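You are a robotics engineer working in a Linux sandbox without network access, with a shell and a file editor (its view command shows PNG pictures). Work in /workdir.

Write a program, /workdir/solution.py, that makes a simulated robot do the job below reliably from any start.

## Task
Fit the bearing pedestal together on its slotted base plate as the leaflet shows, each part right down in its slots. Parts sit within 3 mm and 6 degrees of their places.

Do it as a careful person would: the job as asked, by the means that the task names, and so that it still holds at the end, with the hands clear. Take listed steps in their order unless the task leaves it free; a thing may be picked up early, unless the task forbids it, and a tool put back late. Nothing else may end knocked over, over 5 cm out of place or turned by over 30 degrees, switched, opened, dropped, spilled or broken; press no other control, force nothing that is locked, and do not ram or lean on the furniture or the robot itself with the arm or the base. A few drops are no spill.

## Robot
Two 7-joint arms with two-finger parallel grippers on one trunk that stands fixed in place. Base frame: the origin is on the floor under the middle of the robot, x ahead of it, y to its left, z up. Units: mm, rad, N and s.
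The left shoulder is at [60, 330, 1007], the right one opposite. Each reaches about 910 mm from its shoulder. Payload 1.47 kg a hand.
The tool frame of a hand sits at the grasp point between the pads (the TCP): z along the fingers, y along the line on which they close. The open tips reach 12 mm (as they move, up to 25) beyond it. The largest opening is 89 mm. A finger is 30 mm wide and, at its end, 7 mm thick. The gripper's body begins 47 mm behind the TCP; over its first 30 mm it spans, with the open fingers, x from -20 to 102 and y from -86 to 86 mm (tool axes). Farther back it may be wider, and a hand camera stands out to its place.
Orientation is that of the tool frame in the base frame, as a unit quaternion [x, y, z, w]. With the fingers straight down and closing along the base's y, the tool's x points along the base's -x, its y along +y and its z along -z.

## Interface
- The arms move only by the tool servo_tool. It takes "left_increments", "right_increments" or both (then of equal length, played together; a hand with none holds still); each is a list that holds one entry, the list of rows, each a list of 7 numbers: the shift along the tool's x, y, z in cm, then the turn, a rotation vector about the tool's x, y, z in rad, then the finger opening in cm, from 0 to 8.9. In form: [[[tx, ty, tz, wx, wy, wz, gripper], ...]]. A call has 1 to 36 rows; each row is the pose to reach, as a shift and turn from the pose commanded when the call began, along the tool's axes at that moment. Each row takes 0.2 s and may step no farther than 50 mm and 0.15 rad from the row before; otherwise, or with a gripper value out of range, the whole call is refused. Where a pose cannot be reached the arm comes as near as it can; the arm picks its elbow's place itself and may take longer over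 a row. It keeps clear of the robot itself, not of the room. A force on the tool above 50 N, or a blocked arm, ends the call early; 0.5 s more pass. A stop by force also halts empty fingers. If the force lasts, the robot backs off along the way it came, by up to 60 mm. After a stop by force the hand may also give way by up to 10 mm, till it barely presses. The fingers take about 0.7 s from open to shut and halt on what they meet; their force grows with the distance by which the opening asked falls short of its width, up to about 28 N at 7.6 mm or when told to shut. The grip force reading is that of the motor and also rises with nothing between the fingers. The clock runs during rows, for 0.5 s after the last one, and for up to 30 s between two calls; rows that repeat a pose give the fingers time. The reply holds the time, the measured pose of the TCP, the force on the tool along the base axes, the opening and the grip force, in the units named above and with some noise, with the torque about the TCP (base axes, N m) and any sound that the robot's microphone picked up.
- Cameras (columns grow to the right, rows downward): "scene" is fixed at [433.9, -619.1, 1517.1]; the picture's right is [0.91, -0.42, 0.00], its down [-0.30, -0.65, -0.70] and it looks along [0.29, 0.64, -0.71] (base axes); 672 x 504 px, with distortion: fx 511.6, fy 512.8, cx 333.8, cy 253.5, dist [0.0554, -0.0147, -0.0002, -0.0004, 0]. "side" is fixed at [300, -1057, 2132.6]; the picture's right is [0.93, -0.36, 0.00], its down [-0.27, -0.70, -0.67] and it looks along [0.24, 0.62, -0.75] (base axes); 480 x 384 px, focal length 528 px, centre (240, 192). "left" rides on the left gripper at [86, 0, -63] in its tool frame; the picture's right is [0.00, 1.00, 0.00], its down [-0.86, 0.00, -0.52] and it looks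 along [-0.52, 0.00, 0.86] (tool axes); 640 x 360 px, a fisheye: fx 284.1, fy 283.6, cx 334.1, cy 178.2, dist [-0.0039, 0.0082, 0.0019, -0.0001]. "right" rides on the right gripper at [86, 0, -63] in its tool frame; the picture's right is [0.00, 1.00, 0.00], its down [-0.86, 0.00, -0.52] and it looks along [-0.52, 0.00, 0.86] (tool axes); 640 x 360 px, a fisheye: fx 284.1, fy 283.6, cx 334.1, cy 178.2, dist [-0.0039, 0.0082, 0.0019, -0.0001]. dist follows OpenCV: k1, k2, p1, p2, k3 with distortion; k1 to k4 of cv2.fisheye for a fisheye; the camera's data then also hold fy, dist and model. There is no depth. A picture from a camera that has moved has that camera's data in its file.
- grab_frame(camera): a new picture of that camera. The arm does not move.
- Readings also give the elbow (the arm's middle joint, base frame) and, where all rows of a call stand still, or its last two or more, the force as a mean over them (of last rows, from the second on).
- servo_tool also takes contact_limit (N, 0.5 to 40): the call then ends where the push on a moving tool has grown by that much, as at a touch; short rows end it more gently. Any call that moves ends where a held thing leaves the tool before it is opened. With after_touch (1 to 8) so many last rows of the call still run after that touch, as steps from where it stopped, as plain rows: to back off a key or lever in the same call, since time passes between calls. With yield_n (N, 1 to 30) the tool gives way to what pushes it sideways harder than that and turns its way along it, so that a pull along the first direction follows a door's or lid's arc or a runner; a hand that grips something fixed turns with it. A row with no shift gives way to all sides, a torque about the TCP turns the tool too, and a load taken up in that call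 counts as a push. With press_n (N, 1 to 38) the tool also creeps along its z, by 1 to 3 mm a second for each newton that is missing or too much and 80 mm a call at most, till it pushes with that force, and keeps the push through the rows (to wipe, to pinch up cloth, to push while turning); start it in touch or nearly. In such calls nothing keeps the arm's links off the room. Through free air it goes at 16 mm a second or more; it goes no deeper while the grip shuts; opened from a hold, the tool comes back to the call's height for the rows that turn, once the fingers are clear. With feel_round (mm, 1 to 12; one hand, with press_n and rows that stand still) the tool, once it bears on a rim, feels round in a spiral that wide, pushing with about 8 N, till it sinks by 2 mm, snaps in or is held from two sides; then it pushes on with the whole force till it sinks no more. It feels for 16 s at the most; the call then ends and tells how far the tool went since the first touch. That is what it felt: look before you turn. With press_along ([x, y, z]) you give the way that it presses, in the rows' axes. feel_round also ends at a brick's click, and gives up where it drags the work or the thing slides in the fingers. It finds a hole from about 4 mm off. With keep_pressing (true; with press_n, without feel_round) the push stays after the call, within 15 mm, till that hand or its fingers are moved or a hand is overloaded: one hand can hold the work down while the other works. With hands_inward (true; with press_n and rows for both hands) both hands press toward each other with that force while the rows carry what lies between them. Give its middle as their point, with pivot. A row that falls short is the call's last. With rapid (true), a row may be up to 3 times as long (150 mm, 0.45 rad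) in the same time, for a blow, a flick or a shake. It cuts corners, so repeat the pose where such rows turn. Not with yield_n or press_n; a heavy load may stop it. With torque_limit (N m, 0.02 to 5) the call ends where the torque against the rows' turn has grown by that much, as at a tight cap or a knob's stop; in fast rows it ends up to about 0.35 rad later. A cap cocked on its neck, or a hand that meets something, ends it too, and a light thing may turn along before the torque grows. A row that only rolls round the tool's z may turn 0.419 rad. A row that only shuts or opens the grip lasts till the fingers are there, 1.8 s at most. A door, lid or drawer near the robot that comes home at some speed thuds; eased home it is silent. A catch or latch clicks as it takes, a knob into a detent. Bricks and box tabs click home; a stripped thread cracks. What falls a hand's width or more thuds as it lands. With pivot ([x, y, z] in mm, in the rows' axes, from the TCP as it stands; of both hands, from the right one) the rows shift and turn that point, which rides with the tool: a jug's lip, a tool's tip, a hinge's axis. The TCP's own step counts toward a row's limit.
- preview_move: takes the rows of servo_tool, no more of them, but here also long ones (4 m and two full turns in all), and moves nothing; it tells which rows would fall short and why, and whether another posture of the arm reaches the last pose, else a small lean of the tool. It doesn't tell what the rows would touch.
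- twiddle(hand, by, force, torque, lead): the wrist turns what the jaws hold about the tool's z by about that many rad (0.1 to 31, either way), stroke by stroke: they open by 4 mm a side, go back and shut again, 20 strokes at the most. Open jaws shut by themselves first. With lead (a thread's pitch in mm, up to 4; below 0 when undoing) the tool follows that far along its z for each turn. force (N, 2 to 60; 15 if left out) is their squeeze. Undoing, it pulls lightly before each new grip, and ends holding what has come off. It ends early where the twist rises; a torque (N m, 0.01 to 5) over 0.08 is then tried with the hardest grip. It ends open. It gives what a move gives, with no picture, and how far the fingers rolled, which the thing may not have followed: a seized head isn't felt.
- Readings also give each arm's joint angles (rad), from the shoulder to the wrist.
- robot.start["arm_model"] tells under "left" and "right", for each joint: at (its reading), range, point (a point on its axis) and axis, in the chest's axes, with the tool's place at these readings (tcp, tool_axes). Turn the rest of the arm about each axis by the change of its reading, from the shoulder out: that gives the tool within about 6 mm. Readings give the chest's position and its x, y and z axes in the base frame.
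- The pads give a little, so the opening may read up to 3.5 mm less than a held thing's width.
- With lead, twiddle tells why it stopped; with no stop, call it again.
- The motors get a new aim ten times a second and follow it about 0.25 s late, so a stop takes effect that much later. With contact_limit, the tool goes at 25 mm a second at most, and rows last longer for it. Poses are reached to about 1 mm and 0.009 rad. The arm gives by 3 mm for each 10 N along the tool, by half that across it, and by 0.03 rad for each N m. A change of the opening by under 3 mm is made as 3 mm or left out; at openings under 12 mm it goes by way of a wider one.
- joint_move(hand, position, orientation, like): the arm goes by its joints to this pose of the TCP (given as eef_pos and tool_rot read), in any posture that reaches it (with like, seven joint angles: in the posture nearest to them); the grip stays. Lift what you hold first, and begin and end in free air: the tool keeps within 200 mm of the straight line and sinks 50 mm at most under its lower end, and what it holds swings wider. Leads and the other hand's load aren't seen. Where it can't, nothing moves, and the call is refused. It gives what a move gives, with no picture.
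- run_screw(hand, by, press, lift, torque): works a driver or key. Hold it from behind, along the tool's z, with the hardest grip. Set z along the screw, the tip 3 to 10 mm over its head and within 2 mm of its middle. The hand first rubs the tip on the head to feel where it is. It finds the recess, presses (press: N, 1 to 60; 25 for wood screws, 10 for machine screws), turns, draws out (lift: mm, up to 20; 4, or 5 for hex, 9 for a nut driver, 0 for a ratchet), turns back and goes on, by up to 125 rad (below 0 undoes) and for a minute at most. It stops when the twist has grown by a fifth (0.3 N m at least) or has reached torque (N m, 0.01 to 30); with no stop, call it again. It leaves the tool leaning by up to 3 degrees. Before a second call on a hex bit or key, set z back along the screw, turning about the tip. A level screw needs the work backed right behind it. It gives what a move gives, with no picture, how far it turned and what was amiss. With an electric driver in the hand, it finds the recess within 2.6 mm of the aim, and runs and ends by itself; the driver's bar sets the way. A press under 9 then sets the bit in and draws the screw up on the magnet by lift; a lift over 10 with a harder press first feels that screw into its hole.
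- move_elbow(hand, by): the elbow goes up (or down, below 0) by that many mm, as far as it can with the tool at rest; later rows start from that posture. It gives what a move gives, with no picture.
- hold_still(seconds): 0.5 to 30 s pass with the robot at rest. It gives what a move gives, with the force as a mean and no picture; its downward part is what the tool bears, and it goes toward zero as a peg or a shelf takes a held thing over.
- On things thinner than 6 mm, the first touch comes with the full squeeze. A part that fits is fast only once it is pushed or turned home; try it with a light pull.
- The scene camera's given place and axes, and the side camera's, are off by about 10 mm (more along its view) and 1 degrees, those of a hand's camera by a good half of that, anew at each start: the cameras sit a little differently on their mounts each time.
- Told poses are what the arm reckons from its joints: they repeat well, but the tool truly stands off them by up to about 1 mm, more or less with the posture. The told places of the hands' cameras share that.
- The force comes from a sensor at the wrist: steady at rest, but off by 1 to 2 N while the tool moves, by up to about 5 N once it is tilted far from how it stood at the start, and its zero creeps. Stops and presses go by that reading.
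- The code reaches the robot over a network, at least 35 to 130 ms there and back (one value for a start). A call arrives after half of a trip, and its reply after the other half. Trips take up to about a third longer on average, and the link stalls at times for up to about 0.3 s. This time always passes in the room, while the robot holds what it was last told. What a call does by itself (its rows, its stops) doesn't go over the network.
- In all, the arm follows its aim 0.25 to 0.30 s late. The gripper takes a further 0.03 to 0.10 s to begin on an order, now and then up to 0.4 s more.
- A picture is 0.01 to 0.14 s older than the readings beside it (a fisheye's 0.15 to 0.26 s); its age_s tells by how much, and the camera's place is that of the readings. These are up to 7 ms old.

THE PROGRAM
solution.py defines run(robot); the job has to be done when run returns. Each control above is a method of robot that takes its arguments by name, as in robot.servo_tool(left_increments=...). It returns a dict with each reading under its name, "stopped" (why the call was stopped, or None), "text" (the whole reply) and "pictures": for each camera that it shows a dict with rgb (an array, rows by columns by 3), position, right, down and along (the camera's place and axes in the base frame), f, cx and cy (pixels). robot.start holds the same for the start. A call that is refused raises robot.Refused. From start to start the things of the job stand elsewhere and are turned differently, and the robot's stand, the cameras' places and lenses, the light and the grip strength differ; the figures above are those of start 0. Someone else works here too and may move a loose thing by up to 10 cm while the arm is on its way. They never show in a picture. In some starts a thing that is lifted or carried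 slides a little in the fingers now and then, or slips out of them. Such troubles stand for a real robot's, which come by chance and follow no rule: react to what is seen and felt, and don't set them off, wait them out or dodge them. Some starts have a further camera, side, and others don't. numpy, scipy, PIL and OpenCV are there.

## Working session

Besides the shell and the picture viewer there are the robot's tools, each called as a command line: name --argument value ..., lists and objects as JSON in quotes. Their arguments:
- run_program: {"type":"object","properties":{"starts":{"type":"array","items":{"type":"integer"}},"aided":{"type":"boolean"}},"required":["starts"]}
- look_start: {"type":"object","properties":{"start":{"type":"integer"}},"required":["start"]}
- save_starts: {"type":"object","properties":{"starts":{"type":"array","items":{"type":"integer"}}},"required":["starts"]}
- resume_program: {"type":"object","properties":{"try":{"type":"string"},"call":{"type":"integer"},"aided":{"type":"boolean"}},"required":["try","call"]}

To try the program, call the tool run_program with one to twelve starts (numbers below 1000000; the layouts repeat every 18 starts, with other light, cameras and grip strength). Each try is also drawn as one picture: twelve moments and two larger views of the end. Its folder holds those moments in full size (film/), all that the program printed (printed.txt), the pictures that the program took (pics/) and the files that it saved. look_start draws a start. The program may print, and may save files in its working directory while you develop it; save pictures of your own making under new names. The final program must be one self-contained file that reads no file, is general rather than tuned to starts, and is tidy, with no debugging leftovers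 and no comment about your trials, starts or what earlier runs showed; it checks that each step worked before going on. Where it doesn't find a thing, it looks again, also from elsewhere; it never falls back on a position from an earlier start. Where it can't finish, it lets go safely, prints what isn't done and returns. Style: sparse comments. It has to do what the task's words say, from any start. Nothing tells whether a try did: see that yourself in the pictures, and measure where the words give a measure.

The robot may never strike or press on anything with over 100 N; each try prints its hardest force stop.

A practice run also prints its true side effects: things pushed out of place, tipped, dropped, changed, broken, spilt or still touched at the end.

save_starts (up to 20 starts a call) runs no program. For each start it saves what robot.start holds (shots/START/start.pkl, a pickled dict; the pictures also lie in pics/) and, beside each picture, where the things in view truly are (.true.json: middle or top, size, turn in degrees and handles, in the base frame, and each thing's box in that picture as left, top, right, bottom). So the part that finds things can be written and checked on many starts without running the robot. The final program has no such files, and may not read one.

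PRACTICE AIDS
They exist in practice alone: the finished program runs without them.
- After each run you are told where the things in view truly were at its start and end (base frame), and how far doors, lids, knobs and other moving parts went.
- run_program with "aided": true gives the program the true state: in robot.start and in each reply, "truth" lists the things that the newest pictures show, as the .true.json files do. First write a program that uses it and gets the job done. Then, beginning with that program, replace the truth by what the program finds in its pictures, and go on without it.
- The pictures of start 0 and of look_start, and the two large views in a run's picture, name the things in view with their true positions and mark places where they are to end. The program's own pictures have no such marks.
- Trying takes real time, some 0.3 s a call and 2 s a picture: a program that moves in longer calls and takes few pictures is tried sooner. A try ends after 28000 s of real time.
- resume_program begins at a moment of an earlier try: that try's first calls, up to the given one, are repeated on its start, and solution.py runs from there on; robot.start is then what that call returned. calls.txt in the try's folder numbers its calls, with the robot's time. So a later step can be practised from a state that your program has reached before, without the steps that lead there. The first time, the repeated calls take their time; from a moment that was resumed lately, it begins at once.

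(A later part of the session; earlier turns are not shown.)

View /workdir/pics/m0.png

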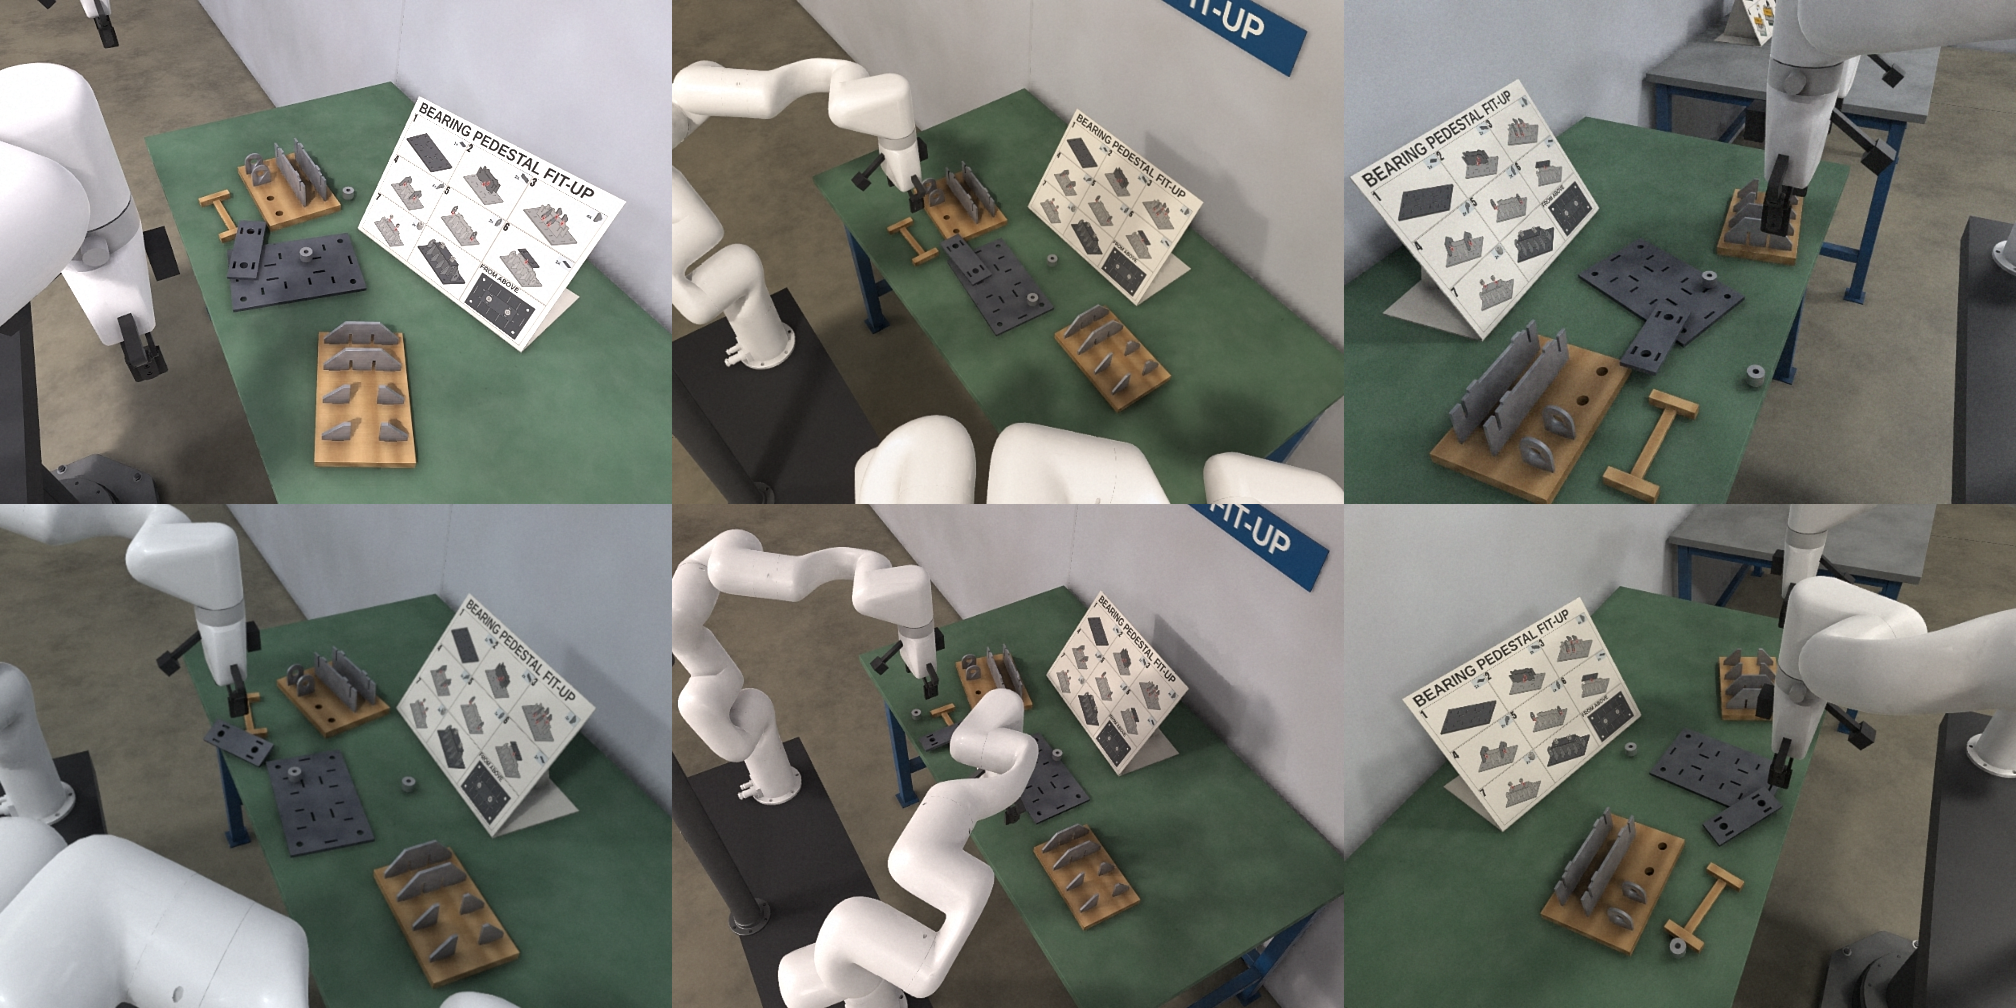

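View /workdir/pics/m1.png

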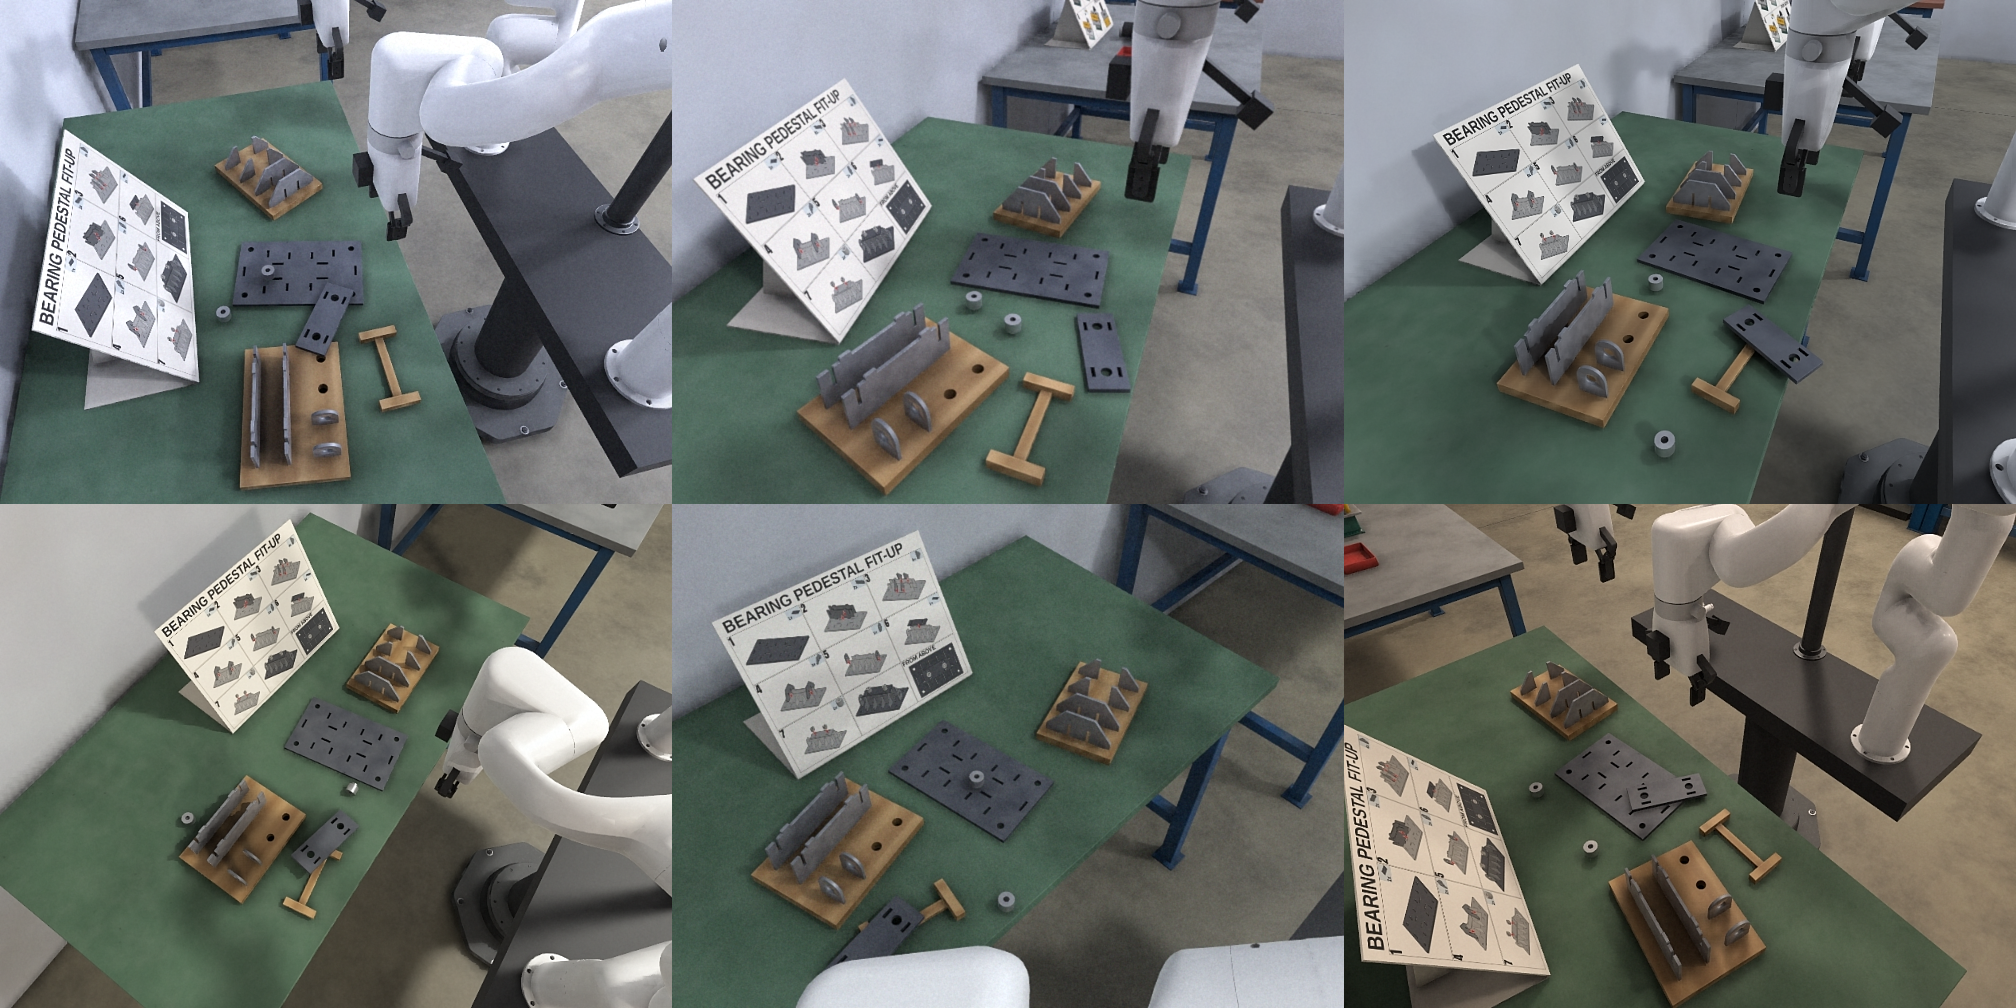

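View /workdir/pics/m2.png

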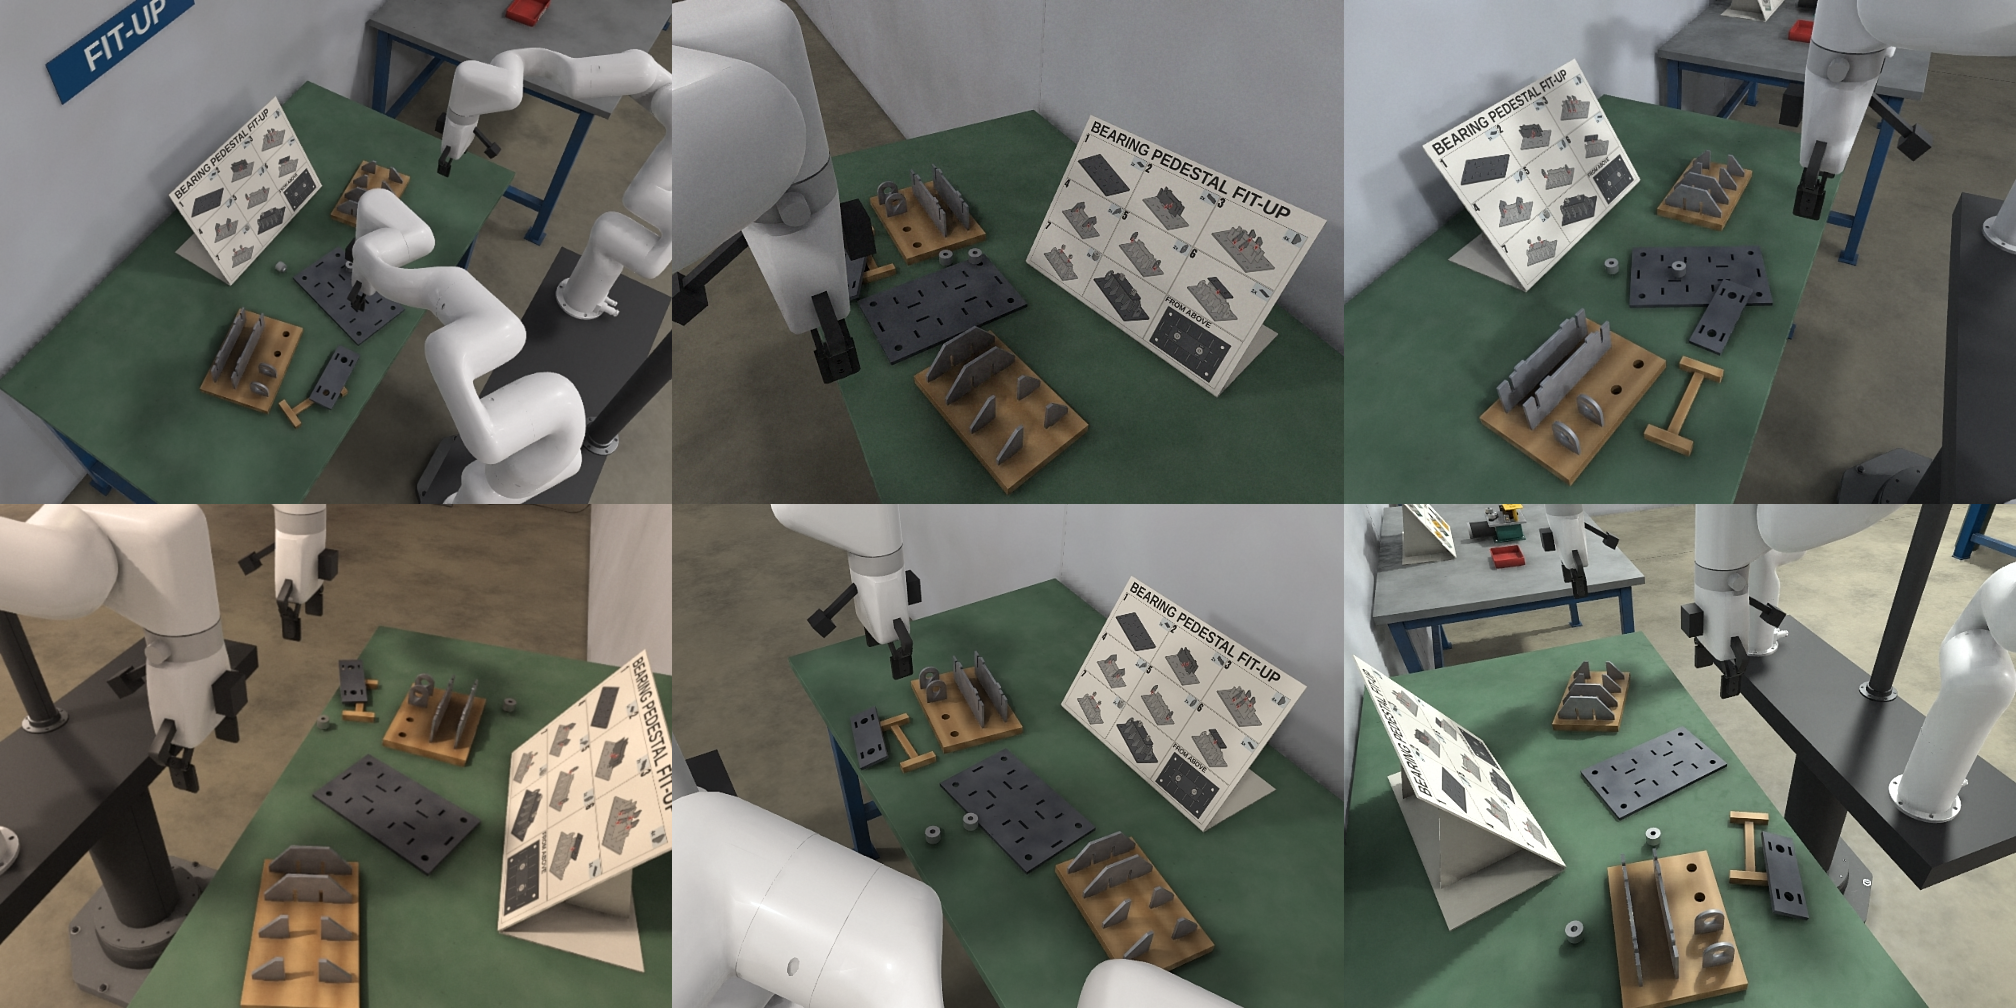

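```bash
cd /workdir; mkdir -p dev; cat > dev/lib0.py <<'E'
import numpy as np, cv2, pickle, time
from scipy.spatial.transform import Rotation as Rot
def Rz(a): return Rot.from_euler('z',a).as_matrix()
def Ry(a): return Rot.from_euler('y',a).as_matrix()
def Rx(a): return Rot.from_euler('x',a).as_matrix()
DOWN=np.diag([-1.,1,-1])
class Bot:
    def __init__(s,robot):
        s.r=robot; s.last=robot.start; s.log=[]
        s.grip={'left':8.9,'right':8.9}
    def pose(s,h):
        return np.array(s.last[h+'_eef_pos'],float),Rot.from_quat(s.last[h+'_tool_rot']).as_matrix()
    def call(s,name,**k):
        r=getattr(s.r,name)(**k)
        if 'left_eef_pos' in r: s.last=r
        s.log.append((name,k,r))
        return r
    def move(s,h,p,R,g=None,step=40,**k):
        p0,R0=s.pose(h)
        if g is not None: s.grip[h]=g/10
        d=R0.T@(np.array(p)-p0); w=Rot.from_matrix(R0.T@R).as_rotvec()
        n=int(max(1,np.ceil(np.linalg.norm(d)/step),np.ceil(np.linalg.norm(w)/0.14)))
        rows=[list(d/10*(i+1)/n)+list(w*(i+1)/n)+[s.grip[h]] for i in range(n)]
        return s.call('servo_tool',**{h+'_increments':[rows]},**k)
    def look(s,h,target,dist,R):
        cam=R@np.array([86,0,-63.]); al=R@np.array([-0.518,0,0.855])
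        return s.move(h,np.array(target)-al*dist-cam,R)
    def save(s,name='log.pkl'):
        pickle.dump((s.r.start,s.log),open(name,'wb'))
E
python3 - <<'E'
import pickle,numpy as np,cv2
d=pickle.load(open('/workdir/shots/0/start.pkl','rb'))
c=d['pictures']['scene']
def ray(u,v):
    x=cv2.undistortPoints(np.array([[[u,v]]],float),np.array([[c['f'],0,c['cx']],[0,c['fy'],c['cy']],[0,0,1]]),c['dist'])[0,0]
    return c['right']*x[0]+c['down']*x[1]+c['along']
for u,v in [(358,229),(521,351),(578,296),(145,138),(391,82),(278,500)]:
    r=ray(u,v);print(c['position']+r*(740-c['position'][2])/r[2])
s=d['pictures']['side']
def ray2(u,v): return s['right']*(u-s['cx'])/s['f']+s['down']*(v-s['cy'])/s['f']+s['along']
for a,b in [((419,96),(300,110)),((626,202),(397,181))]:
    r1=ray(*a);r2=ray2(*b)
    t=np.linalg.lstsq(np.c_[r1,-r2],s['position']-c['position'],rcond=None)[0]
    print(c['position']+t[0]*r1,s['position']+t[1]*r2)
E
```

```text
[836.13157823 119.00776633 740.        ]
[ 955.14862414 -288.09691093  740.        ]
[1137.57327365 -232.80281735  740.        ]
[476.53457416 681.58332043 740.        ]
[1234.25500128  678.6492842   740.        ]
[ 474.36197138 -342.08818396  740.        ]
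[ 966.03934823  137.42717482 1021.28836197] [ 967.16073485  136.25479715 1020.7030558 ]
[1101.88863337 -248.98418072 1001.1234355 ] [1101.97237689 -241.6857986  1006.46706268]
```

```bash
cd /workdir; cat dev/lib0.py > solution.py; cat >> solution.py <<'E'
def run(robot):
    b=Bot(robot)
    BL=np.array([836,119,740.]);BR=np.array([955,-288,740.]);TL=np.array([966,137,1015.])
    u=BR-BL; v=np.array([125,36,272.])
    R=Rz(0.28)@Ry(-np.radians(26))@DOWN
    r=b.look('right',BL+u*.5+v*.5,330,R); print(r['text']); print(r.keys(), r['pictures'].keys())
    for fv in (.75,.5,.25):
        for fu in (.17,.5,.83):
            r=b.look('right',BL+u*fu+v*fv,175,R); print(r['text'][:300])
            robot.grab_frame(camera='right')
    b.save()
E
```

```text
(no output)
```

run_program --starts '[0]' --aided true

```text
start 0: the program ran to its end; ended at 13 s after 19 calls; force stops 0; side effects: none; picture: runs/003_start0/film.png
truly, at the start (base frame, mm): slotted base plate middle [665.0, 42.0, 744.0], turned 167.0 degrees; long web plate middle [803.0, 285.0, 788.0], turned -90.0 degrees; cross rib middle [702.0, -180.0, 784.0], turned -25.0 degrees; lifting lug middle [693.0, 365.0, 780.0], turned 0.0 degrees; round boss middle [864.0, 202.0, 752.0], turned 83.0 degrees; long web plate middle [753.0, 285.0, 788.0], turned -90.0 degrees; cross rib middle [680.0, -227.0, 784.0], turned -25.0 degrees; lifting lug middle [693.0, 315.0, 780.0], turned 0.0 degrees; round boss middle [696.0, 53.0, 760.0], turned 74.0 degrees; gusset middle [694.0, -300.0, 779.0], turned -25.0 degrees; gusset middle [668.0, -354.0, 779.0], turned -25.0 degrees; gusset middle [615.0, -263.0, 779.0], turned 155.0 degrees; gusset middle [590.0, -317.0, 779.0], turned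 155.0 degrees; top plate middle [594.0, 125.0, 757.0], turned -117.0 degrees; small parts board middle [663.0, -263.0, 749.0], turned -115.0 degrees
truly, at the end (base frame, mm): slotted base plate middle [665.0, 42.0, 744.0], turned 167.0 degrees; long web plate middle [803.0, 285.0, 788.0], turned -90.0 degrees; cross rib middle [702.0, -180.0, 784.0], turned -25.0 degrees; lifting lug middle [693.0, 365.0, 780.0], turned 0.0 degrees; round boss middle [864.0, 202.0, 752.0], turned 83.0 degrees; long web plate middle [753.0, 285.0, 788.0], turned -90.0 degrees; cross rib middle [680.0, -227.0, 784.0], turned -25.0 degrees; lifting lug middle [693.0, 315.0, 780.0], turned 0.0 degrees; round boss middle [696.0, 53.0, 760.0], turned 74.0 degrees; gusset middle [694.0, -300.0, 779.0], turned -25.0 degrees; gusset middle [668.0, -354.0, 779.0], turned -25.0 degrees; gusset middle [615.0, -263.0, 779.0], turned 155.0 degrees; gusset middle [590.0, -317.0, 779.0], turned 155.0 degrees; top plate middle [594.0, 125.0, 757.0], turned -117.0 degrees; leaflet middle [988.0, -77.0, 873.0], turned -74.0 degrees; small parts board middle [663.0, -263.0, 749.0], turned -115.0 degrees
 angles: [-0.602, 0.131, -0.052, 1.738, 0.007, 1.274, 2.485]
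left_elbow: [133.0, 382.9, 129
time: 6.3
left_eef_pos: [470.2, 643.2, 1017.0]
left_tool_rot: [0.0, 1.0, -0.001, -0.001]
left_wrist_force: [0.1, 0.1, 0.1]
left_moment: [-0.01, 0.03, 0.0]
left_grip_width: 88.9
left_grip_force: 0.0
left_joint angles: [-0.602, 0.131, -0.054, 1.738, 0.007, 1.274, 2.485]
left_elbow: [132.9, 384.2, 1291
time: 7.3
left_eef_pos: [470.3, 643.2, 1017.0]
left_tool_rot: [0.0, 1.0, -0.001, -0.001]
left_wrist_force: [0.2, 0.1, 0.1]
left_moment: [-0.02, 0.03, 0.0]
left_grip_width: 88.9
left_grip_force: 0.0
left_joint angles: [-0.602, 0.131, -0.054, 1.738, 0.007, 1.274, 2.485]
left_elbow: [132.9, 384.2, 1291
time: 8.2
left_eef_pos: [470.3, 643.2, 1017.0]
left_tool_rot: [0.0, 1.0, -0.001, -0.001]
left_wrist_force: [0.2, 0.1, 0.1]
left_moment: [-0.02, 0.03, -0.01]
left_grip_width: 88.9
left_grip_force: 0.2
left_joint angles: [-0.602, 0.131, -0.054, 1.738, 0.007, 1.274, 2.485]
left_elbow: [132.9, 384.2, 12
time: 9.0
left_eef_pos: [470.3, 643.2, 1017.0]
left_tool_rot: [0.0, 1.0, -0.001, -0.001]
left_wrist_force: [0.3, 0.1, 0.0]
left_moment: [-0.02, 0.05, 0.0]
left_grip_width: 88.9
left_grip_force: 0.2
left_joint angles: [-0.602, 0.131, -0.054, 1.738, 0.007, 1.274, 2.485]
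left_elbow: [132.9, 384.2, 1291
time: 9.8
left_eef_pos: [470.2, 643.2, 1017.0]
left_tool_rot: [0.0, 1.0, -0.001, -0.001]
left_wrist_force: [0.3, 0.2, -0.1]
left_moment: [-0.05, 0.05, 0.0]
left_grip_width: 88.9
left_grip_force: 0.1
left_joint angles: [-0.602, 0.131, -0.054, 1.738, 0.007, 1.274, 2.485]
left_elbow: [132.9, 384.2, 129
time: 10.7
left_eef_pos: [470.3, 643.1, 1017.0]
left_tool_rot: [0.0, 1.0, -0.001, -0.001]
left_wrist_force: [0.2, 0.2, 0.0]
left_moment: [-0.03, 0.03, 0.0]
left_grip_width: 88.9
left_grip_force: 0.1
left_joint angles: [-0.602, 0.131, -0.054, 1.738, 0.007, 1.274, 2.485]
left_elbow: [133.0, 383.1, 129
time: 11.5
left_eef_pos: [470.4, 643.1, 1016.9]
left_tool_rot: [0.0, 1.0, -0.001, -0.001]
left_wrist_force: [0.1, 0.0, 0.1]
left_moment: [0.0, 0.02, 0.0]
left_grip_width: 88.9
left_grip_force: 0.0
left_joint angles: [-0.602, 0.131, -0.054, 1.738, 0.007, 1.274, 2.485]
left_elbow: [133.0, 384.1, 1291.
time: 12.6
left_eef_pos: [470.1, 643.2, 1017.0]
left_tool_rot: [0.0, 1.0, -0.001, -0.001]
left_wrist_force: [0.1, 0.0, 0.1]
left_moment: [-0.01, 0.02, 0.0]
left_grip_width: 88.9
left_grip_force: 0.0
left_joint angles: [-0.602, 0.131, -0.054, 1.738, 0.007, 1.274, 2.485]
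left_elbow: [132.9, 383.0, 129
```

```bash
cd /workdir; ls runs/003_start0 runs/003_start0/*/; head -40 runs/003_start0/printed.txt; cat runs/003_start0/calls.txt | cut -c1-200; python3 -c "
from PIL import Image
import glob
fs=sorted(glob.glob('runs/003_start0/pics/*_right.png'));print(fs)
"
```

```text
runs/003_start0:
calls.txt
film
film.png
log.pkl
pics
printed.txt
solution.py

runs/003_start0/film/:
00_0s.png
01_0s.png
02_6s.png
03_6s.png
04_6s.png
05_6s.png
06_12s.png
07_12s.png
08_12s.png
09_12s.png
10_13s.png
11_13s.png

runs/003_start0/pics/:
000_left.json
000_left.png
000_right.json
000_right.png
000_scene.json
000_scene.png
000_side.json
000_side.png
003_right.json
003_right.png
006_right.json
006_right.png
008_right.json
008_right.png
010_right.json
010_right.png
012_right.json
012_right.png
014_right.json
014_right.png
016_right.json
016_right.png
019_right.json
019_right.png
021_right.json
021_right.png
time: 3.6
left_eef_pos: [470.3, 643.2, 1017.0]
left_tool_rot: [0.0, 1.0, -0.001, -0.001]
left_wrist_force: [0.1, 0.0, 0.0]
left_moment: [-0.01, 0.02, 0.0]
left_grip_width: 88.9
left_grip_force: 0.0
left_joint angles: [-0.602, 0.131, -0.054, 1.738, 0.007, 1.274, 2.485]
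left_elbow: [133.1, 384.1, 1291.0]
right_eef_pos: [792.6, -115.0, 1035.9]
right_tool_rot: [-0.135, 0.965, 0.032, 0.223]
right_wrist_force: [-0.8, -1.4, 0.2]
right_moment: [0.18, -0.09, 0.07]
right_grip_width: 88.9
right_grip_force: 0.0
right_joint angles: [2.997, -0.934, -2.152, 0.89, -0.869, 1.166, -2.831]
right_elbow: [316.0, -323.2, 1157.8]
right joints allow a turn about the tool's z of: [5.934, -0.175]
chest position: [-0.0, 0.1, 1006.9]
chest axes: [[1.0, 0.0, 0.0], [0.0, 1.0, 0.0], [0.0, 0.0, 1.0]]
dict_keys(['stopped', 'text', 'time', 'left_eef_pos', 'left_tool_rot', 'left_wrist_force', 'left_moment', 'left_grip_width', 'left_grip_force', 'left_joint angles', 'left_elbow', 'right_eef_pos', 'right_tool_rot', 'right_wrist_force', 'right_moment', 'right_grip_width', 'right_grip_force', 'right_joint angles', 'right_elbow', "right joints allow a turn about the tool's z of", 'chest position', 'chest axes', 'truth', 'pictures']) dict_keys([])
time: 4.4
left_eef_pos: [470.6, 642.9, 1016.9]
left_tool_rot: [0.0, 1.0, -0.001, -0.001]
left_wrist_force: [0.2, 0.0, -0.1]
left_moment: [-0.01, 0.03, 0.0]
left_grip_width: 88.9
left_grip_force: 0.0
left_joint angles: [-0.602, 0.131, -0.052, 1.738, 0.007, 1.274, 2.485]
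left_elbow: [133.0, 382.9, 129
time: 6.3
left_eef_pos: [470.2, 643.2, 1017.0]
left_tool_rot: [0.0, 1.0, -0.001, -0.001]
left_wrist_force: [0.1, 0.1, 0.1]
left_moment: [-0.01, 0.03, 0.0]
left_grip_width: 88.9
left_grip_force: 0.0
left_joint angles: [-0.602, 0.131, -0.054, 1.738, 0.007, 1.274, 2.485]
left_elbow: [132.9, 384.2, 1291
time: 7.3
1 3.6 s servo_tool
2 4.4 s servo_tool
3 4.5 s grab_frame
4 6.3 s servo_tool
5 6.4 s grab_frame
6 7.3 s servo_tool
7 7.4 s grab_frame
8 8.2 s servo_tool
9 8.2 s grab_frame
10 9.0 s servo_tool
11 9.1 s grab_frame
12 9.8 s servo_tool
13 9.9 s grab_frame
14 10.7 s servo_tool
15 10.7 s grab_frame
16 11.5 s servo_tool
17 11.6 s grab_frame
18 12.6 s servo_tool
19 12.6 s grab_frame
['runs/003_start0/pics/000_right.png', 'runs/003_start0/pics/003_right.png', 'runs/003_start0/pics/006_right.png', 'runs/003_start0/pics/008_right.png', 'runs/003_start0/pics/010_right.png', 'runs/003_start0/pics/012_right.png', 'runs/003_start0/pics/014_right.png', 'runs/003_start0/pics/016_right.png', 'runs/003_start0/pics/019_right.png', 'runs/003_start0/pics/021_right.png']
```

View /workdir/runs/003_start0/film.png

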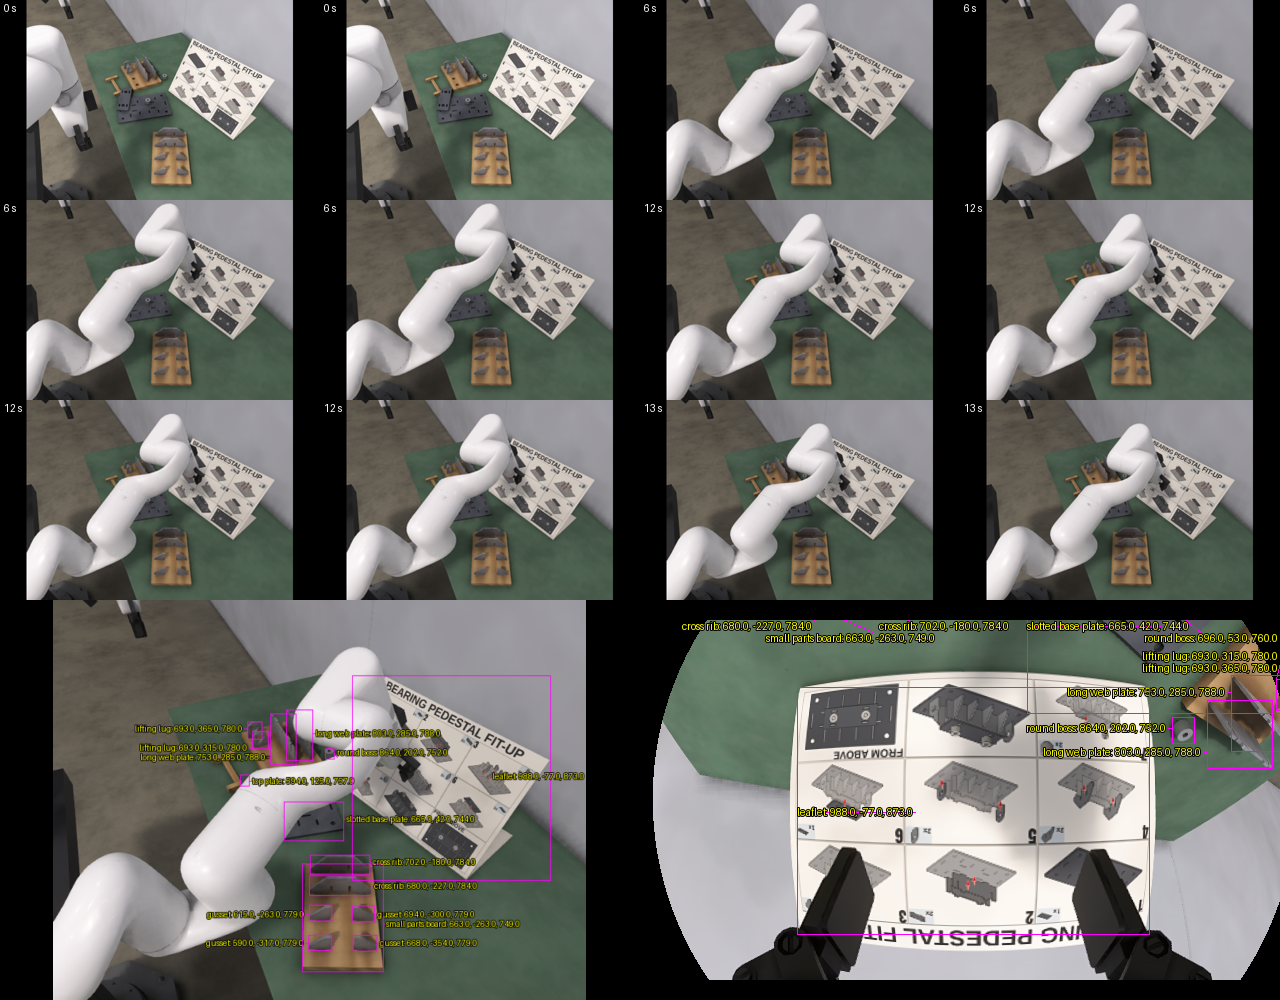

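```bash
cd /workdir; python3 -c "
from PIL import Image
import glob,pickle
fs=sorted(glob.glob('runs/003_start0/pics/*_right.png'))[1:]
W=Image.new('RGB',(640*3,360*3))
for i,f in enumerate(fs): W.paste(Image.open(f).rotate(180),(640*(i%3),360*(i//3)))
W.save('pics/l.png')
s,l=pickle.load(open('runs/003_start0/log.pkl','rb'))
for n,k,r in l: print(r['right_eef_pos'],r['stopped'],r['text'].split('chest axes')[1][60:])
"
```

```text
[792.6, -115.0, 1035.9] None 
[801.2, -101.1, 1034.4] None 
[803.0, -100.4, 1034.3] None 
[804.7, -101.2, 1033.3] None 
[805.6, -99.8, 1031.1] None 
[807.1, -99.2, 1029.1] None 
[813.0, -106.3, 1025.3] None 
[814.3, -100.3, 1016.6] None 
[818.0, -100.5, 1008.6] None 
[832.9, -120.9, 986.0] None 
```

View /workdir/pics/l.png

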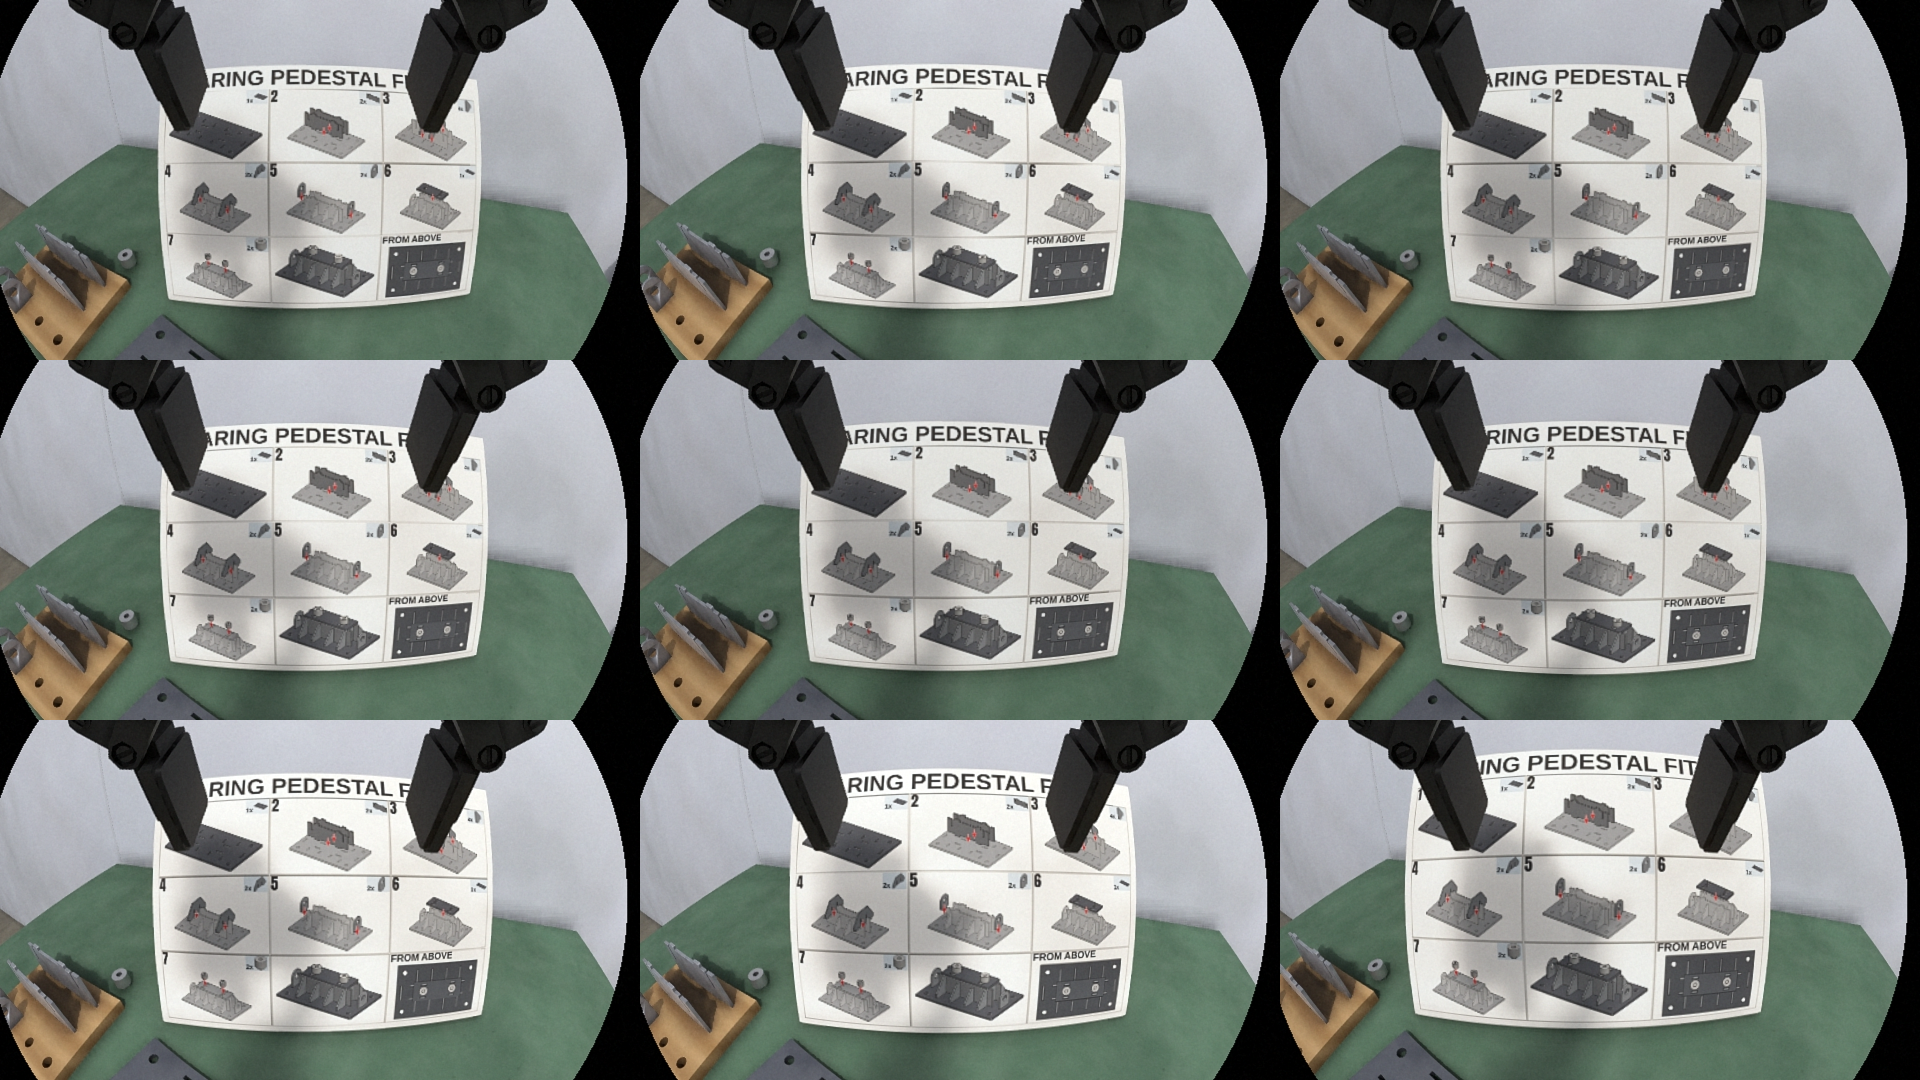

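```bash
cd /workdir; python3 - <<'E'
import json,glob,pickle,numpy as np
for s in range(18):
    th={}
    for f in glob.glob(f'shots/{s}/pics/*.true.json'):
        for t in json.load(open(f))['things']:
            th[(t['name'],tuple(t['centre']))]=t
    o=[]
    for k in sorted(th):
        t=th[k]; c=np.array(t['centre'])
        if t['name'] in('plate rest','small parts board','large parts board'):continue
        dl=np.hypot(c[0]-60,c[1]-330);dr=np.hypot(c[0]-60,c[1]+330)
        o.append(f"{t['name'].split()[-1][:3] if t['name']!='long web plate' else 'web'}:{dl:.0f}/{dr:.0f}@{t['yaw']:.0f}")
    print(s,' '.join(o))
E
python3 -c "
from PIL import Image
im=Image.open('runs/003_start0/pics/021_right.png').rotate(180).crop((120,40,500,300)).resize((1900,1300),Image.LANCZOS).save('pics/l2.png')"
```

```text
0 rib:833/628@-25 rib:820/659@-25 gus:836/530@155 gus:812/559@155 gus:915/608@-25 gus:894/635@-25 lug:633/904@0 lug:634/940@0 web:694/927@-90 web:744/965@-90 bos:694/742@74 bos:814/964@83 pla:670/710@167 pla:572/702@-117
1 rib:764/666@-2 rib:737/687@-2 gus:803/590@178 gus:764/605@178 gus:869/675@-2 gus:833/689@-2 lug:571/984@-5 lug:591/1029@-5 web:618/989@-95 web:666/1017@-95 bos:622/697@12 bos:708/836@96 pla:559/734@-95 pla:509/791@90
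2 rib:681/509@10 rib:724/502@10 gus:754/458@-170 gus:808/463@-170 gus:798/544@10 gus:849/549@10 lug:598/947@1 lug:595/909@1 web:655/929@-89 web:705/966@-89 bos:424/625@-19 bos:628/613@-170 pla:683/699@-20 pla:582/728@-88
3 rib:770/632@-1 rib:740/650@-1 gus:818/564@179 gus:776/575@179 gus:880/650@-1 gus:842/660@-1 lug:616/1025@10 lug:611/990@10 web:670/1015@-80 web:720/1054@-80 bos:496/719@-36 bos:722/810@23 pla:538/691@-98 pla:404/794@124
4 rib:790/556@-2 rib:755/568@-2 gus:849/500@178 gus:803/503@178 gus:906/587@-2 gus:863/590@-2 lug:628/975@-13 lug:649/1021@-13 web:674/977@-103 web:722/1003@-103 bos:416/816@70 bos:733/778@30 pla:675/703@-91 pla:464/751@177
5 rib:799/537@21 rib:848/552@21 gus:892/536@-159 gus:950/566@-159 gus:919/614@21 gus:975/641@21 lug:580/845@0 lug:578/883@0 web:641/866@-90 web:691/903@-90 bos:476/819@-168 bos:830/803@4 pla:670/609@174 pla:543/591@-125
6 rib:776/527@29 rib:827/547@29 gus:878/538@-151 gus:938/574@-151 gus:895/613@29 gus:954/645@29 lug:563/836@-9 lug:570/878@-9 web:622/847@-99 web:672/878@-99 bos:707/678@42 bos:764/797@13 pla:653/621@-14 pla:567/670@55
7 rib:763/614@-7 rib:737/637@-7 gus:801/535@173 gus:763/552@173 gus:868/620@-7 gus:833/635@-7 lug:572/941@-17 lug:597/988@-17 web:615/935@-107 web:662/956@-107 bos:533/745@-18 bos:616/783@-171 pla:613/656@-173 pla:400/650@-69
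8 rib:733/657@6 rib:768/644@6 gus:780/591@-174 gus:825/587@-174 gus:841/678@6 gus:883/674@6 lug:572/955@3 lug:567/916@3 web:625/934@-87 web:675/970@-87 bos:460/914@-149 bos:603/786@-31 pla:585/654@176 pla:368/684@-28
9 rib:746/702@2 rib:776/684@2 gus:779/627@-178 gus:820/616@-178 gus:847/712@2 gus:884/702@2 lug:647/1016@0 lug:659/1056@0 web:701/1032@-90 web:750/1066@-90 bos:562/767@6 bos:823/1142@169 pla:665/767@-171 pla:528/856@80
10 rib:702/659@20 rib:744/655@20 gus:771/614@-160 gus:823/621@-160 gus:818/701@20 gus:868/707@20 lug:653/1032@15 lug:656/1003@15 web:720/1037@-75 web:769/1080@-75 bos:444/767@-56 bos:669/817@34 pla:693/831@-170 pla:551/973@-82
11 rib:671/478@6 rib:714/469@6 gus:743/422@-174 gus:797/425@-174 gus:788/508@6 gus:839/512@6 lug:558/909@-11 lug:575/954@-11 web:608/912@-101 web:657/939@-101 bos:674/804@-43 bos:754/713@-119 pla:576/626@-81 pla:496/647@-25
12 rib:832/623@8 rib:873/624@8 gus:897/587@-172 gus:947/600@-172 gus:947/673@8 gus:995/684@8 lug:532/856@14 lug:545/827@14 web:612/861@-76 web:659/904@-76 bos:678/601@84 bos:763/782@81 pla:614/602@-17 pla:425/678@-84
13 rib:667/623@11 rib:705/610@11 gus:725/558@-169 gus:773/554@-169 gus:779/644@11 gus:825/641@11 lug:602/961@0 lug:597/923@0 web:655/941@-90 web:705/976@-90 bos:644/825@-96 bos:698/843@-98 pla:624/722@3 pla:464/737@-115
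14 rib:790/674@1 rib:822/661@1 gus:830/607@-179 gus:873/603@-179 gus:894/694@1 gus:934/690@1 lug:598/940@-10 lug:614/984@-10 web:649/946@-100 web:697/974@-100 bos:654/714@119 bos:759/839@136 pla:632/675@-156 pla:528/668@87
15 rib:727/538@18 rib:774/542@18 gus:812/512@-162 gus:868/531@-162 gus:847/597@18 gus:901/612@18 lug:568/868@-2 lug:572/907@-2 web:628/885@-92 web:678/919@-92 bos:416/656@-61 bos:763/1056@-145 pla:679/692@-23 pla:404/804@113
16 rib:789/595@-6 rib:759/612@-6 gus:834/525@174 gus:793/536@174 gus:898/611@-6 gus:860/621@-6 lug:540/881@-9 lug:554/926@-9 web:594/886@-99 web:643/914@-99 bos:467/523@9 bos:528/570@159 pla:608/646@-83 pla:370/762@-105
17 rib:739/535@-25 rib:722/568@-25 gus:752/430@155 gus:723/463@155 gus:828/507@-25 gus:802/535@-25 lug:512/914@-10 lug:533/961@-10 web:559/913@-100 web:607/937@-100 bos:525/764@-136 bos:686/972@149 pla:527/591@13 pla:348/794@-113
```

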